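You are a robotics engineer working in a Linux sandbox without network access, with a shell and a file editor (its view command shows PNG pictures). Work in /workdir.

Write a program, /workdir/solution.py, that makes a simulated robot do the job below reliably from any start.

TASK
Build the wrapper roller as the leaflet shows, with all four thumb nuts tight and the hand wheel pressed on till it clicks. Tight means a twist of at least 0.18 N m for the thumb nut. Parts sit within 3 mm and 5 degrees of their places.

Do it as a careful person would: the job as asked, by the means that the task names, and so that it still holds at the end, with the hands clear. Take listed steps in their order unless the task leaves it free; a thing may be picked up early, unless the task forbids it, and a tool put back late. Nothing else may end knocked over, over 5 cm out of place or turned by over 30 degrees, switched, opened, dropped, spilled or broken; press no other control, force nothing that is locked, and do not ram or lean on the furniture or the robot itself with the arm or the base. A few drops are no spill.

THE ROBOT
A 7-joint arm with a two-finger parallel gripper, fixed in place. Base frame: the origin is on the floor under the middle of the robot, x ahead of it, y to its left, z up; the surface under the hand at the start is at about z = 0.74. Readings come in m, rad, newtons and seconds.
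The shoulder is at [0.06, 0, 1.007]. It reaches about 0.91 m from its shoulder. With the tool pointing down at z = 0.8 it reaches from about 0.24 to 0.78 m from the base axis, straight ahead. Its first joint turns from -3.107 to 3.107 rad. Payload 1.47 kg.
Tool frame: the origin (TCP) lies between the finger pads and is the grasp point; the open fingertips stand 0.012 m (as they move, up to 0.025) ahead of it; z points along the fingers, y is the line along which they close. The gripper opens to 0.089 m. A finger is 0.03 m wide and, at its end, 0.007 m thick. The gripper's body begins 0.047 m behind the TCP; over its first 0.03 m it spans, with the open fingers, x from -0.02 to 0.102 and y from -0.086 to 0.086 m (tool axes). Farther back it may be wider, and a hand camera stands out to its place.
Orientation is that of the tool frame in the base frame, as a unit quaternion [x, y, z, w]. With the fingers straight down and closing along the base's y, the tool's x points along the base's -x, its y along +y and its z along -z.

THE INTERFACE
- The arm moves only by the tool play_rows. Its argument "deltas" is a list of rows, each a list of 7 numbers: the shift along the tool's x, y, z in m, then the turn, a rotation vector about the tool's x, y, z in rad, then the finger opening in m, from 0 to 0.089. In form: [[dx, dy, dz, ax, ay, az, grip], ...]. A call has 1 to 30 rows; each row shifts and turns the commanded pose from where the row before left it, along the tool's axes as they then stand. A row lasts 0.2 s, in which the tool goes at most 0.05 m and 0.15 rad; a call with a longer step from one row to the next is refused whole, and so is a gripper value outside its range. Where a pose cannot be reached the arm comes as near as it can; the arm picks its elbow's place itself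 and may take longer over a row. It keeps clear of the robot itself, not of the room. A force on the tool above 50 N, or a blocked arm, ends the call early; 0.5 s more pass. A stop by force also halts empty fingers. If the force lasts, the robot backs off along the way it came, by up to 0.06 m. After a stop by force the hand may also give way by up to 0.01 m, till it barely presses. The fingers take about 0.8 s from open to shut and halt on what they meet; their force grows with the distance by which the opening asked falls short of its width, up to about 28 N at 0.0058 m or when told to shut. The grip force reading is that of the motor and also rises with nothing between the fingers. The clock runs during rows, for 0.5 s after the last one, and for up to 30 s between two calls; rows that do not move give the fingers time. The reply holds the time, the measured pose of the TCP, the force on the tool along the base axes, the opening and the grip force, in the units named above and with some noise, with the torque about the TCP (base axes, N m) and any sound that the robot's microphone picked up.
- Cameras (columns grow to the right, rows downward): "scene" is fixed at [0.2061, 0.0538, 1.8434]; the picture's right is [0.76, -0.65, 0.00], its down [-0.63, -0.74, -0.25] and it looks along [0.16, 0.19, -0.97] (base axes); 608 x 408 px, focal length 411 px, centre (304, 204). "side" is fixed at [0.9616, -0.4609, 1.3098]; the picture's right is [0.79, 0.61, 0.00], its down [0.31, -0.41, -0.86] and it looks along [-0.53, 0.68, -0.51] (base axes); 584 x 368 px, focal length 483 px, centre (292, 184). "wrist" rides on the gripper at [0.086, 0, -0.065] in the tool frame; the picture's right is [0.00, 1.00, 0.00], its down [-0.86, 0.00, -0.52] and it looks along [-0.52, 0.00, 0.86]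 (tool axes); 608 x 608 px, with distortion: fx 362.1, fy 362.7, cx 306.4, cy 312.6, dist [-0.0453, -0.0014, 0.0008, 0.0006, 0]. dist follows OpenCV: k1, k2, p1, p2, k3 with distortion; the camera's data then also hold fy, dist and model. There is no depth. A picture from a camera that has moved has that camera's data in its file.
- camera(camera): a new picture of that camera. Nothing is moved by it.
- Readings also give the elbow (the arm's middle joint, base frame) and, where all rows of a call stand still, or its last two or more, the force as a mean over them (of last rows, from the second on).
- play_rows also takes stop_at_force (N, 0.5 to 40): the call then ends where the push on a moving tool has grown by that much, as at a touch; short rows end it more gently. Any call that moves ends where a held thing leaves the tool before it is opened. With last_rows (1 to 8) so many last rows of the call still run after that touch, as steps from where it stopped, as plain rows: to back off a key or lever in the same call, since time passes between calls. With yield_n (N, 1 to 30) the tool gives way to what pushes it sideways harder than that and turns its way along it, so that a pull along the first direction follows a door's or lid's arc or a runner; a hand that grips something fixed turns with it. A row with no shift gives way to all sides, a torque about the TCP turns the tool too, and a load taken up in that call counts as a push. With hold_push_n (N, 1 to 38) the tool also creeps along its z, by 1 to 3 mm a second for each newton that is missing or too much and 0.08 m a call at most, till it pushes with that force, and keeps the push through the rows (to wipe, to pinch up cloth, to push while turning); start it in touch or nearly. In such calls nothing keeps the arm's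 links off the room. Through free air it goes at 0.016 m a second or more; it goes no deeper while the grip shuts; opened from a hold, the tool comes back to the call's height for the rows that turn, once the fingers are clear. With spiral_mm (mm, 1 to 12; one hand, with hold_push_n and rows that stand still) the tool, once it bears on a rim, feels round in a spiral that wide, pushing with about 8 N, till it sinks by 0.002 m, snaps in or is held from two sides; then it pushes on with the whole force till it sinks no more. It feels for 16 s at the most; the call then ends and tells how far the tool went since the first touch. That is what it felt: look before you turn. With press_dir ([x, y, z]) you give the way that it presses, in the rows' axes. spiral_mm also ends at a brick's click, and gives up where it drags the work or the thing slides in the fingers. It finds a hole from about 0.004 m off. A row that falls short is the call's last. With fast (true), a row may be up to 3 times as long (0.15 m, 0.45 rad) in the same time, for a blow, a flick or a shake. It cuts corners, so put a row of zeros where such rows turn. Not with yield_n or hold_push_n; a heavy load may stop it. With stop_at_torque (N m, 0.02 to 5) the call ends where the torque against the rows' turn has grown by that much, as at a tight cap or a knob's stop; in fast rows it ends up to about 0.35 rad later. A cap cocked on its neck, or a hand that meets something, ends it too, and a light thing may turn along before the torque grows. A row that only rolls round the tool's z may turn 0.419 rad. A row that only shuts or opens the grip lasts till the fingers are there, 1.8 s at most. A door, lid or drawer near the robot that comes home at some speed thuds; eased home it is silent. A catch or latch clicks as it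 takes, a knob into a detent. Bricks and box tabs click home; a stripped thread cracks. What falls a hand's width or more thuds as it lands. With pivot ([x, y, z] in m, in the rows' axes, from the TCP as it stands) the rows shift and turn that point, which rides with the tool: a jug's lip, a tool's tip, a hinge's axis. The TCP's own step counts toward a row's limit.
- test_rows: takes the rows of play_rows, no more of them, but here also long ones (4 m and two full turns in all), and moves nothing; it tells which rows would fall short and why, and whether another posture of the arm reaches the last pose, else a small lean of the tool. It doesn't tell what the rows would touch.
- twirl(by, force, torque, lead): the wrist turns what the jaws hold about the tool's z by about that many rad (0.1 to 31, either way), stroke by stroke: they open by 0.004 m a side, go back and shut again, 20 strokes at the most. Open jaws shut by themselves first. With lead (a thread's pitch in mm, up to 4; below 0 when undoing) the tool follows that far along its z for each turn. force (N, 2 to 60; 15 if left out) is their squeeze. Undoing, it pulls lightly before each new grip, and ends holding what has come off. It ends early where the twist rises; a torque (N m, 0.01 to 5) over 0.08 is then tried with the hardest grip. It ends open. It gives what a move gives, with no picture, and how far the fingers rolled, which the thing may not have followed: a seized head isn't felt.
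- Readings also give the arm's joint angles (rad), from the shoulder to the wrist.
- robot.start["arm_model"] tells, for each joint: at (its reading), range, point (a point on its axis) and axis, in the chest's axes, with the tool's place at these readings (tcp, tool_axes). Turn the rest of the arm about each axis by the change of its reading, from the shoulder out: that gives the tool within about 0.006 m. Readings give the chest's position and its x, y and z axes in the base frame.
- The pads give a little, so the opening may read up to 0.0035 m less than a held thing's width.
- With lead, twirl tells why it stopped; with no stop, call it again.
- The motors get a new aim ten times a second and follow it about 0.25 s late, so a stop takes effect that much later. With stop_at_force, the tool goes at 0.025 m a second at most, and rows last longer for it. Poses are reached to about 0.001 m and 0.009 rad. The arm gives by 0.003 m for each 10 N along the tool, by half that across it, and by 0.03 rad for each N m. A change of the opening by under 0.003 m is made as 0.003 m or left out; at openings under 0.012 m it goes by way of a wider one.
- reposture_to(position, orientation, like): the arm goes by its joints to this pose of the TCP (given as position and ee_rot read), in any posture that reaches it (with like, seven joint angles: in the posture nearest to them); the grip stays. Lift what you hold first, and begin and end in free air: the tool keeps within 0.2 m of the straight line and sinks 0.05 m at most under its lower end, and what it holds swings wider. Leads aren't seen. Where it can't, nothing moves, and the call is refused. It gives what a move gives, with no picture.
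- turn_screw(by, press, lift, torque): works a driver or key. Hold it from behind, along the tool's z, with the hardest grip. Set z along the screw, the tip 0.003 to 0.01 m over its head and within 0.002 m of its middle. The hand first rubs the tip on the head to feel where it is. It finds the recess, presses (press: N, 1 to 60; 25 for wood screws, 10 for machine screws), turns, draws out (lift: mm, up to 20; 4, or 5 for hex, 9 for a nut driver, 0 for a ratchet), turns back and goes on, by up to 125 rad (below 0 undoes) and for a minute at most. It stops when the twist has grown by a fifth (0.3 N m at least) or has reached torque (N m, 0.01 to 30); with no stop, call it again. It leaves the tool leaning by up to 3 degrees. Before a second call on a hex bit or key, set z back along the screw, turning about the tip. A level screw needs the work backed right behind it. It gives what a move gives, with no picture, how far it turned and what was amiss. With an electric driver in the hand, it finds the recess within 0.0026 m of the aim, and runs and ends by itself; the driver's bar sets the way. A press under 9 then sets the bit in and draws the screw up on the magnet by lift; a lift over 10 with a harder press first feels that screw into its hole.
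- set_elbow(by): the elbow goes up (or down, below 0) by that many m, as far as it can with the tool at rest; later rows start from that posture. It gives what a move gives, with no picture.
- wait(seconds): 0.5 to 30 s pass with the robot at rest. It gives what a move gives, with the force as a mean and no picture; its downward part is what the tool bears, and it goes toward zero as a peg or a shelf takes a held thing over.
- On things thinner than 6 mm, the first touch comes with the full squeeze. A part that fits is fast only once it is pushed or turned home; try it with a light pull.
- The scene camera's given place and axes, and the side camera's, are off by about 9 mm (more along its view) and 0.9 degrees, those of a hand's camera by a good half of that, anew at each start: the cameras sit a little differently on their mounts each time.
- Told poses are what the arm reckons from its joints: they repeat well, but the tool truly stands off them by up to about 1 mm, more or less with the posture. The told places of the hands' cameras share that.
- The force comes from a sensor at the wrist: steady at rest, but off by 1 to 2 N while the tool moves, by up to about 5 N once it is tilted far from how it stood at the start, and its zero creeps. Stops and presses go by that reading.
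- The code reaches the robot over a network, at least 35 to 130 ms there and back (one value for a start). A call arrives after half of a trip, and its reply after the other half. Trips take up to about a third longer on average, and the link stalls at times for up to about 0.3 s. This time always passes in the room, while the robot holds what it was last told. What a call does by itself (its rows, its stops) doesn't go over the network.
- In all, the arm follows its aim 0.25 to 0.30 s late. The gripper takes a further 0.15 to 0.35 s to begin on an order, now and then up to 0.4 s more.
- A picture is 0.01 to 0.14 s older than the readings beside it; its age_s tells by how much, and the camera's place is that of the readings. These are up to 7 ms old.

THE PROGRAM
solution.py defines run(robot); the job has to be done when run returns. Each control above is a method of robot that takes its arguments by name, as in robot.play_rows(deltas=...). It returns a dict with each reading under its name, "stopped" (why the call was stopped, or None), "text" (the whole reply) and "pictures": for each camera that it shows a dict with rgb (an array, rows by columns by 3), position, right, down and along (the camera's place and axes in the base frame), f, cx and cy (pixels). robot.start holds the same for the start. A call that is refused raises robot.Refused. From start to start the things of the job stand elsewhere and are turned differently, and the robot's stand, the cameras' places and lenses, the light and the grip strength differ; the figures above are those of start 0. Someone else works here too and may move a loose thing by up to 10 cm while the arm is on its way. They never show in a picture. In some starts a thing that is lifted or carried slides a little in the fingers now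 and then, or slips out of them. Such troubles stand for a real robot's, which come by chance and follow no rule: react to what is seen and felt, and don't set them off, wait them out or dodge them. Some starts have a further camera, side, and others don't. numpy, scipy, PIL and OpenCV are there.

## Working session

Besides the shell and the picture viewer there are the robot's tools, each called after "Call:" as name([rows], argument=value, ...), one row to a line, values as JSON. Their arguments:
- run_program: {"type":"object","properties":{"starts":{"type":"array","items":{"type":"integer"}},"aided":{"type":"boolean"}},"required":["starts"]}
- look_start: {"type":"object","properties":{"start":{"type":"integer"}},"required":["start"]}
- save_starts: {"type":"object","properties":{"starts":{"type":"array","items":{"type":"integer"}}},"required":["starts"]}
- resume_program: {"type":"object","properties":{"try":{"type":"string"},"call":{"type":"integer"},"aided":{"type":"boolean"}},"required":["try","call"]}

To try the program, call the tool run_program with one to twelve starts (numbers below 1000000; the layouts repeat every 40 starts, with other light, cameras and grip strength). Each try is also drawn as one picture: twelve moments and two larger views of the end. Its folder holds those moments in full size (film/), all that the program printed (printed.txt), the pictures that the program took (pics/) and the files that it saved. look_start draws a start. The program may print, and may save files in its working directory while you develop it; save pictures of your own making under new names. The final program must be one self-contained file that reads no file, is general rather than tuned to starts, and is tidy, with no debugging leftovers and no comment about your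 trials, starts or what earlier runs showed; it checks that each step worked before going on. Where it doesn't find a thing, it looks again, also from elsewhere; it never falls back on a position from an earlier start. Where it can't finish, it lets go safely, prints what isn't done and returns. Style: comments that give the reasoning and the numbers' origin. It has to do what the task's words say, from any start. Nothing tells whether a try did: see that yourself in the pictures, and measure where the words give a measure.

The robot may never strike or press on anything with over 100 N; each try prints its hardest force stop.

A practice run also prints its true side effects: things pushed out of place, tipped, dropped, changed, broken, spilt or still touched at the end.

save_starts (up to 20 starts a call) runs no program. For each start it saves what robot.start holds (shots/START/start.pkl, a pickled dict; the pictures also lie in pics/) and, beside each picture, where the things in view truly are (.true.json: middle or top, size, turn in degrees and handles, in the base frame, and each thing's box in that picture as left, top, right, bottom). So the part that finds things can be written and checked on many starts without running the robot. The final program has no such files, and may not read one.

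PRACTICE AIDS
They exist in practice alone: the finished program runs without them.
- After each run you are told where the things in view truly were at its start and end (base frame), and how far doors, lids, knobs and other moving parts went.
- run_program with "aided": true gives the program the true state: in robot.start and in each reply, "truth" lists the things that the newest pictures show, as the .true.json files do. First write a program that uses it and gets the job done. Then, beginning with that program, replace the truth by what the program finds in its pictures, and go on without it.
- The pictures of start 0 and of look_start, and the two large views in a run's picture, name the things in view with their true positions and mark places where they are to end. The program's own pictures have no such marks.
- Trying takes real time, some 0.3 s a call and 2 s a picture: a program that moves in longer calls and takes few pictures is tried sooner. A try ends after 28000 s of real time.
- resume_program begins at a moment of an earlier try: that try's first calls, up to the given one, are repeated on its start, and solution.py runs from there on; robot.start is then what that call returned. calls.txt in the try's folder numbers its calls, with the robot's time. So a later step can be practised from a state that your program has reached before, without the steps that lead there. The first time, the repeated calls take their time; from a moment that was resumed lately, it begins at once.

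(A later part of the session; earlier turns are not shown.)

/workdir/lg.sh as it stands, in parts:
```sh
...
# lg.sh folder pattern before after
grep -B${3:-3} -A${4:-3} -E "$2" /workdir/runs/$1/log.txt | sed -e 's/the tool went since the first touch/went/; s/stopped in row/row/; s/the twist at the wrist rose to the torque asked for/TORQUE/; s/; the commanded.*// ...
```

```bash
cd /workdir; sed -e 's/the tool went since the first touch/went/; s/stopped in row/row/; s/the twist at the wrist rose to the torque asked for/TORQUE/; s/; the commanded.*//; s/, / /g' runs/022_start6/log.txt | cut -c1-200 | grep -v "frame p" | head -150
```

```text
t 108 c 76 survey: frame [441.4 337.9 740.0 | 0.0 0.0 -20.4] mount [0.7 -3.2 -2.6 | -0.6 -0.0 0.2] strangers 2906
t 108 c 76    leafl 0.88 drive 0.76 upper 0.73 feed  0.78 gear  0.76 hand  0.69 yoke 0.64 yoke 0.64 brass 0.58 brass 0.58 white 0.63 white 0.62 black 0.68 black 0.67 thumb 0.87 thumb 0.84 thumb 0.83 t
t 108 c 76 TAKE brass bearing final hold 0 [265.0 284.0 740.0]
t 157 c 92     shut [-149.1 -113.7 34.9] F[-0.7 0.4 0.2] T[-0.02 -0.1 0.01] o20.8 g26 q7 1.0 
t 164 c 97     load  p18 [-1.5 0.5 0.6 | -0.0 -0.1 0.1] 0.75 o20.8 true-est [0.2 -0.1 0.1]
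t 167 c100     load  p19 [0.3 0.2 -0.3 | -0.0 -0.1 0.1] 0.76 o20.8 true-est [-0.7 0.2 0.4]
t 178 c110     stop [-85.4 -3.1 148.8] F[-0.5 -2.5 1.2] T[-0.07 -0.06 -0.02] o20.8 g26 q7 -0.3 row 4: TOUCH
t 178 c110     short 73.6
t 184 c111     stop [-85.2 -3.5 75.1] F[-0.6 0.3 1.1] T[-0.07 -0.07 0.0] o20.8 g26 q7 -0.3 went: [-0.0002 -0.0003 -0.0731] | row 3: it sank and bears again or is held from two sides
t 185 c112     stop [-85.2 -3.5 75.1] F[-0.5 0.0 0.8] T[-0.06 -0.07 0.0] o20.8 g26 q7 -0.3 row 1: TOUCH
t 185 c112     short -0.1
t 189 c114 TAKE brass bearing final hold 0 [314.0 665.0 740.0]
t 208 c130     shut [-228.7 261.5 35.4] F[-0.8 -0.3 -0.2] T[0.02 -0.09 -0.0] o20.8 g26 q7 -1.1 
t 217 c135     load  p21 [-1.5 0.5 0.5 | -0.0 0.1 0.1] 0.74 o20.8 true-est [-0.5 -0.2 0.4]
t 220 c138     load  p22 [0.1 0.2 -0.1 | 0.0 -0.1 0.0] 0.73 o20.8 true-est [-0.4 0.3 -0.3]
t 233 c148     stop [84.9 -4.2 90.9] F[-2.1 -3.2 -0.1] T[0.11 -0.13 0.03] o20.8 g26 q7 -0.6 row 16: TOUCH
t 233 c148     short 15.6
t 236 c150 TAKE drive roller final hold 1 [224.0 583.0 761.0]
t 262 c166     shut [-289.6 152.4 36.6] F[-0.6 -0.1 0.1] T[-0.02 -0.09 -0.01] o29.5 g26 q7 2.1 
t 269 c171     load  p24 [-0.1 0.3 -0.0 | -0.0 -1.3 -0.2] 0.64 o29.5 true-est [-1.0 -0.9 0.1]
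t 272 c174     load  p25 [0.0 0.1 0.3 | 0.0 -0.0 -0.1] 0.69 o29.5 true-est [-0.5 -0.8 0.1]
t 284 c184     short 0.1
t 288 c186 TAKE white bearing final hold 0 [14.0 462.0 740.0]
t 311 c203     shut [-443.9 -32.4 41.5] F[-0.2 0.5 -0.2] T[-0.07 -0.04 0.01] o0.0 g21 q7 0.3 
t 311 c203 PRINT the fingers missed the white bearing
t 314 c205 TAKE white bearing final hold 0 [14.0 461.0 740.0]
t 321 c211 SEARCH white bearing [12.2 460.7 740.0 | 0.0 -0.0 175.4] p27 true-est [-4.1 68.1 -1.5]
t 339 c224     now ['[102.5 624.6 740.0 | 0.0 -0.0 160.4]' '[69.5 412.5 740.0 | 0.0 -0.0 176.7]']
t 339 c224 PRINT the white bearing was not at its place
t 343 c225 TAKE white bearing final hold 0 [102.0 625.0 740.0]
t 359 c236     shut [-417.1 150.9 42.5] F[-0.1 0.1 -0.2] T[-0.01 -0.0 0.01] o20.8 g26 q7 0.2 
t 368 c242     load  p32 [-1.6 0.7 0.4 | -0.0 0.5 0.1] 0.75 o20.8 true-est [-0.2 -1.0 -0.7]
t 371 c245     load  p33 [-0.2 0.1 0.2 | -0.0 0.2 -0.0] 0.80 o20.8 true-est [-0.8 -0.4 0.1]
t 384 c255     stop [-85.5 0.7 101.0] F[-0.2 -0.5 0.7] T[0.0 -0.09 -0.0] o20.8 g26 q7 -0.4 row 14: TOUCH
t 384 c255     short 0.4
t 387 c257 TAKE white bearing final hold 0 [70.0 413.0 740.0]
t 408 c273     shut [-373.8 -59.0 42.5] F[-0.4 0.6 0.3] T[-0.09 -0.1 0.01] o20.8 g26 q7 0.1 
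t 419 c280     load  p35 [-1.0 0.7 0.4 | -0.0 0.4 0.1] 0.74 o20.8 true-est [-0.9 -0.3 -0.6]
t 422 c283     load  p36 [0.0 0.2 -0.0 | 0.0 0.0 -0.0] 0.75 o20.8 true-est [-0.7 -0.9 -0.6]
t 432 c293     stop [85.2 0.1 156.8] F[-1.0 -2.0 0.8] T[-0.07 -0.08 -0.01] o20.8 g25 q7 -0.6 row 5: TOUCH
t 432 c293     short 56.5
t 438 c294     stop [84.8 -1.6 100.4] F[-0.2 0.3 0.0] T[-0.1 -0.04 0.0] o20.8 g26 q7 -0.6 went: [-0.0007 -0.0013 -0.0557] | row 3: it sank and bears again or is held from two sides
t 439 c295     stop [84.6 -1.3 100.4] F[-0.9 -0.2 0.1] T[-0.05 -0.06 0.01] o20.8 g26 q7 -0.6 row 1: TOUCH
t 439 c295     short 0.1
t 442 c297 TAKE upper roller final hold 1 [265.0 626.0 761.0]
t 468 c313     shut [-264.6 209.6 37.5] F[-0.3 0.4 -0.6] T[-0.1 -0.03 0.02] o29.5 g26 q7 1.9 
t 475 c318     load  p38 [-0.6 0.3 0.4 | 0.0 -1.1 -0.2] 0.63 o29.5 true-est [-0.3 -1.1 -0.6]
t 478 c321     load  p39 [-0.0 0.1 0.4 | 0.0 0.1 -0.1] 0.67 o29.5 true-est [-0.5 -0.5 -1.0]
t 490 c331     stop [0.6 -0.1 104.7] F[-0.6 0.5 -2.0] T[-0.07 -0.09 0.03] o29.5 g26 q7 1.1 row 9: TOUCH
t 490 c331     short 0.2
t 492 c333 TAKE black bearing final hold 0 [178.0 454.0 740.0]
t 513 c349     shut [-287.6 16.4 41.6] F[-0.2 0.2 -0.6] T[-0.04 -0.06 0.0] o20.8 g26 q7 0.2 
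t 520 c354     load  p41 [-1.8 0.6 -0.1 | -0.0 0.4 0.1] 0.75 o20.8 true-est [-0.4 -0.4 -0.1]
t 523 c357     load  p42 [0.1 0.1 -0.1 | 0.0 0.1 -0.0] 0.73 o20.8 true-est [-0.5 0.4 -0.5]
t 529 c362     stop [-85.6 0.7 143.4] F[0.0 -0.6 0.5] T[-0.06 -0.03 -0.02] o20.8 g26 q7 -0.3 row 7: TOUCH
t 529 c362     short 12.6
t 538 c363     stop [-84.8 -0.5 130.9] F[-0.7 0.2 0.2] T[-0.07 -0.11 -0.0] o20.8 g26 q7 -0.4 went: [0.0 -0.0017 -0.0124] | row 3: it sank and bears again or is held from two sides
t 539 c364     stop [-85.0 0.1 130.5] F[-0.2 0.0 -0.4] T[-0.07 -0.09 -0.0] o20.8 g26 q7 -0.4 row 1: TOUCH
t 539 c364     short -0.3
t 542 c366 TAKE black bearing final hold 0 [32.0 527.0 740.0]
t 563 c383     shut [-449.7 35.6 41.9] F[-0.4 0.2 0.1] T[-0.06 -0.07 -0.0] o20.8 g26 q7 0.8 
t 573 c390     load  p44 [-1.8 0.5 -0.2 | -0.0 0.5 0.1] 0.71 o20.8 true-est [-0.4 -0.2 0.1]
t 576 c393     load  p45 [-0.1 0.1 0.1 | 0.0 0.0 -0.0] 0.74 o20.8 true-est [-0.5 0.1 -0.1]
t 585 c400     stop [85.2 0.4 130.8] F[-0.9 -3.4 0.8] T[-0.01 -0.08 0.03] o20.8 g26 q7 -0.6 row 8: TOUCH
t 585 c400     short -0.0
t 587 c402 TAKE gear guard final hold 1 [395.0 107.0 740.0]
t 607 c418     shut [42.3 -224.6 100.4] F[-1.3 0.3 2.0] T[-0.11 -0.14 -0.01] o45.9 g26 q7 -0.4 
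t 615 c424     load  p47 [-1.4 0.6 0.6 | -0.2 0.5 0.0] 0.76 o45.9 true-est [0.9 -0.5 -0.5]
t 618 c427     load  p48 [0.2 0.1 -0.1 | -0.0 -0.0 0.0] 0.85 o45.9 true-est [-0.1 -0.6 -0.5]
t 631 c437     stop [-109.2 0.2 114.6] F[-0.5 -0.5 -0.1] T[-0.08 -0.07 0.02] o45.9 g26 q7 1.3 row 20: TOUCH
t 631 c437     short 0.0
t 635 c439 TAKE yoke final hold 7 [302.0 248.0 740.0]
t 655 c455     shut [-97.9 -133.3 37.1] F[-1.1 0.4 -0.2] T[-0.06 -0.19 0.0] o13.9 g26 q7 0.1 
t 660 c460     load  p50 [-1.4 0.5 -0.4 | -0.0 0.6 -0.0] 0.70 o13.9 true-est [0.4 -1.0 -0.8]
t 664 c463     load  p51 [-0.0 0.2 -0.1 | -0.0 0.1 -0.1] 0.62 o13.9 true-est [-1.1 -0.5 -0.9]
t 674 c473     stop [-85.4 1.8 173.5] F[-0.2 -1.0 -1.1] T[-0.07 -0.11 -0.02] o13.9 g26 q7 -0.3 row 4: TOUCH
t 674 c473     short 19.0
t 677 c474     stop [-85.6 0.7 155.0] F[-0.5 -0.6 0.2] T[-0.05 -0.04 0.01] o13.9 g25 q7 -0.3 went: [-0.0005 -0.0006 -0.0184] | row 3: it sank and bears again or is held from two sides
t 678 c475     stop [-85.5 0.9 155.0] F[-0.3 -0.4 -0.5] T[0.07 -0.07 -0.0] o13.9 g26 q7 -0.3 row 1: TOUCH
t 678 c475     short 0.5
t 681 c477 TAKE yoke final hold 7 [206.0 340.0 740.0]
t 700 c494     shut [-221.7 -78.8 37.5] F[-0.2 -0.2 -0.5] T[0.04 -0.06 -0.0] o13.9 g26 q7 -0.4 
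t 707 c499     load  p53 [-1.5 0.6 0.5 | -0.0 -0.2 0.1] 0.66 o13.9 true-est [0.3 -1.1 0.0]
t 710 c502     load  p54 [0.3 0.2 -0.7 | -0.0 0.6 -0.0] 0.62 o13.9 true-est [-1.0 -1.0 -1.4]
t 721 c512     stop [85.0 1.0 155.8] F[-0.4 -0.4 -0.3] T[0.02 -0.13 -0.01] o13.9 g26 q7 -0.7 row 6: TOUCH
t 721 c512     short 1.0
t 724 c514 TAKE thumb nut final hold 0 [545.0 -19.0 740.0]
t 749 c531     shut [221.8 -299.2 31.9] F[-0.5 0.0 -0.4] T[-0.0 -0.09 -0.0] o26.0 g26 q7 -0.1 
t 758 c537     load  p56 [-2.3 0.1 0.3 | -0.0 2.5 -0.0] 0.46 o26.0 true-est [-0.0 0.4 0.5]
t 761 c540     load  p57 [-1.6 0.3 1.3 | 0.0 0.4 -0.0] 0.67 o26.0 true-est [0.3 1.3 1.5]
t 768 c547     stop [-84.9 -22.3 169.4] F[-0.2 0.0 -0.2] T[-0.05 -0.02 -0.0] o26.0 g25 q7 -0.3 row 3: TOUCH
t 768 c547     short 4.2
t 774 c548     stop [-85.5 -26.7 163.3] F[0.2 0.2 0.3] T[0.02 -0.03 0.02] o26.0 g26 q7 -0.3 went: [-0.0018 -0.0041 -0.0058] | row 3: it sank and bears again or is held from two sides
t 775 c549     stop [-85.3 -26.6 163.2] F[0.1 0.5 0.5] T[-0.06 -0.0 -0.0] o26.0 g26 q7 -0.3 row 1: TOUCH
t 775 c549     short -2.0
t 839 c561     twirl [-85.2 -28.5 164.0] F[-0.6 0.2 -0.8] T[-0.03 -0.1 -0.01] o39.1 g0 q7 -0.3 fingers rolled: 12.566 | strokes: 6
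t 899 c571     twirl [-85.3 -28.9 165.0] F[-0.4 0.4 -0.9] T[-0.07 -0.04 -0.0] o39.1 g0 q7 -0.4 fingers rolled: 12.566 | strokes: 6
t 958 c581     twirl [-84.8 -28.5 163.6] F[-0.4 0.7 -0.7] T[-0.08 -0.06 -0.0] o39.1 g0 q7 -0.3 fingers rolled: 12.566 | strokes: 6
t 979 c591     stop [-84.7 -27.9 166.4] F[-0.1 0.4 -1.0] T[-0.05 -0.03 -0.0] o39.1 g0 q7 0.0 fingers rolled: 0.175 | strokes: 2 | stopped: TORQUE
t 991 c602     shut [-85.1 -28.8 159.0] F[-1.5 -1.6 0.9] T[-0.09 -0.07 0.08] o26.4 g26 q7 -0.6 
t 996 c608     torque [0.09 0.12 0.18 0.16 0.2 0.31]
t 998 c610 TAKE thumb nut final hold 0 [161.0 390.0 740.0]
t1025 c627     shut [-280.3 -48.8 31.7] F[-0.4 0.0 -0.5] T[-0.02 -0.07 0.01] o26.4 g26 q7 0.3 
t1031 c632     load  p59 [-0.4 0.1 -0.7 | 0.0 -0.1 -0.0] 0.28 o26.4 true-est [0.3 -2.0 -0.7]
t1034 c635     load  p60 [-2.4 0.1 1.1 | 0.0 2.7 -0.0] 0.48 o26.4 true-est [0.5 0.1 0.0]
t1040 c640     stop [-85.1 32.5 169.0] F[-0.1 0.4 -0.7] T[-0.07 -0.02 0.01] o26.4 g26 q7 -0.3 row 4: TOUCH
t1040 c640     short 4.9
t1051 c641     stop [-86.4 30.7 163.8] F[-0.0 0.3 -0.2] T[-0.08 -0.03 -0.0] o26.4 g26 q7 -0.3 went: [-0.0021 -0.0018 -0.0044] | row 3: it sank and bears again or is held from two sides
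t1052 c642     stop [-85.5 31.4 163.9] F[-0.1 -0.0 -0.3] T[-0.12 -0.05 0.01] o26.4 g26 q7 -0.3 row 1: TOUCH
t1052 c642     short -0.2
t1105 c654     twirl [-84.9 27.2 165.3] F[-0.0 0.1 -0.6] T[-0.02 -0.02 -0.0] o39.1 g0 q7 2.8 fingers rolled: 12.566 | strokes: 5
t1171 c664     twirl [-84.8 28.1 165.0] F[0.0 0.5 -0.5] T[-0.08 -0.01 -0.0] o39.1 g0 q7 -0.2 fingers rolled: 12.566 | strokes: 6
t1231 c674     twirl [-85.4 28.0 163.5] F[0.2 0.2 -0.6] T[-0.04 0.01 -0.01] o39.1 g0 q7 -0.2 fingers rolled: 12.566 | strokes: 6
t1252 c684     stop [-84.7 28.8 166.4] F[-0.2 0.8 -0.7] T[-0.12 -0.03 -0.0] o39.1 g0 q7 0.1 fingers rolled: 0.175 | strokes: 2 | stopped: TORQUE
t1263 c695     shut [-85.3 27.7 158.3] F[-2.2 0.4 0.1] T[-0.24 0.07 -0.02] o26.4 g26 q7 -0.5 
t1265 c697     torque [0.23 0.28]
t1267 c699 TAKE thumb nut final hold 0 [685.0 174.0 740.0]
t1289 c711     shut [284.5 -70.2 31.2] F[-0.0 0.4 -0.7] T[-0.07 -0.01 -0.0] o26.4 g26 q7 1.2 
t1299 c718     load  p62 [-2.6 0.2 1.0 | 0.0 2.2 -0.0] 0.68 o26.4 true-est [-171.4 0.0 -42.3]
t1302 c721     load  p63 [-0.9 0.2 0.8 | -0.0 0.3 -0.0] 0.71 o26.4 true-est [-171.0 -3.0 -17.3]
t1312 c731     stop [84.5 -23.1 169.0] F[-0.3 0.6 0.0] T[-0.12 -0.02 0.0] o26.4 g26 q7 -0.6 row 3: TOUCH
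t1312 c731     short 3.5
t1319 c732     stop [84.8 -28.7 163.1] F[0.0 1.3 -0.0] T[-0.09 -0.07 0.0] o26.4 g26 q7 -0.6 went: [-0.0016 -0.0054 -0.0058] | row 3: it sank and bears again or is held from two sides
t1320 c733     stop [84.8 -28.6 163.1] F[-0.2 0.2 -0.4] T[-0.17 -0.06 -0.01] o26.4 g26 q7 -0.6 row 2: TOUCH
t1320 c733     short -2.4
t1373 c745     twirl [85.3 -28.5 164.6] F[0.0 0.4 -0.9] T[-0.09 0.0 0.0] o39.1 g0 q7 2.5 fingers rolled: 12.566 | strokes: 5
t1429 c755     twirl [84.7 -28.5 164.7] F[0.1 0.7 -0.6] T[-0.1 -0.01 -0.01] o39.1 g0 q7 2.5 fingers rolled: 12.566 | strokes: 5
t1485 c765     twirl [85.0 -28.7 165.2] F[0.0 0.5 -0.8] T[-0.08 -0.02 0.0] o39.1 g0 q7 2.5 fingers rolled: 12.566 | strokes: 5
t1525 c775     stop [85.2 -29.1 165.6] F[-0.2 0.6 -0.5] T[-0.06 -0.06 -0.01] o38.4 g0 q7 -0.1 fingers rolled: 0.175 | strokes: 3 | stopped: TORQUE
t1537 c786     shut [84.8 -27.3 158.6] F[-1.8 0.4 0.1] T[-0.21 -0.05 0.03] o26.7 g26 q7 -0.8 
t1540 c790     torque [0.11 0.08 0.2 0.27]
t1542 c792 TAKE thumb nut final hold 0 [613.0 129.0 740.0]
t1570 c809     shut [233.5 -136.7 32.1] F[-0.4 0.7 -0.3] T[-0.09 -0.07 -0.01] o26.7 g26 q7 1.3 
t1580 c816     load  p65 [-1.5 0.2 0.6 | 0.0 1.0 -0.0] 0.49 o26.7 true-est [0.3 0.9 0.2]
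t1583 c819     load  p66 [-1.6 0.2 1.7 | -0.0 1.0 -0.0] 0.64 o26.7 true-est [0.2 2.6 2.0]
t1594 c829     stop [84.4 32.0 169.9] F[-0.2 0.5 0.3] T[-0.07 0.02 -0.01] o26.7 g26 q7 -0.5 row 4: TOUCH
t1594 c829     short 3.8
t1601 c830     stop [85.6 29.3 164.2] F[-0.2 0.0 0.1] T[-0.01 -0.01 -0.01] o26.7 g26 q7 -0.6 went: [-0.0003 -0.0031 -0.0055] | row 3: it sank and bears again or is held from two sides
t1602 c831     short -2.0
t1655 c842     twirl [84.8 27.1 166.6] F[-0.4 0.5 -0.6] T[-0.08 -0.08 0.0] o40.9 g0 q7 2.5 fingers rolled: 12.566 | strokes: 5
t1712 c852     twirl [84.9 27.8 165.8] F[-0.4 0.6 -0.4] T[-0.08 -0.07 0.0] o40.9 g0 q7 2.5 fingers rolled: 12.566 | strokes: 5
t1768 c862     twirl [84.6 27.4 164.7] F[-0.0 0.0 -0.4] T[-0.01 -0.01 -0.01] o40.9 g0 q7 2.5 fingers rolled: 12.566 | strokes: 5
t1819 c872     stop [84.5 28.7 165.6] F[-0.5 0.2 -0.5] T[-0.02 -0.1 -0.01] o40.3 g0 q7 -0.5 fingers rolled: 7.086 | strokes: 5 | stopped: TORQUE
t1830 c883     shut [84.9 27.9 157.8] F[-3.4 -1.9 1.6] T[-0.16 0.06 -0.01] o26.7 g26 q7 -0.7 
t1834 c888     torque [0.2 0.12 0.1 0.2 0.34]
t1836 c890 TAKE feed table final hold 1 [643.0 238.0 740.0]
t1859 c906     shut [223.9 -25.1 73.2] F[-0.2 0.7 0.3] T[-0.08 -0.12 0.0] o52.1 g26 q7 -0.3 
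t1871 c911     load  p68 [1.0 0.7 -0.5 | -0.0 0.2 -0.1] 0.52 o52.1 true-est [-3.4 -1.1 -1.6]
t1874 c914     load  p69 [0.5 0.1 0.0 | -0.0 0.1 -0.0] 0.56 o52.1 true-est [-3.1 -0.9 -1.0]
t1884 c924     stop [-2.1 53.3 103.3] F[1.8 1.0 0.2] T[-0.31 -0.12 0.05] o52.1 g25 q7 1.3 row 5: TOUCH
```

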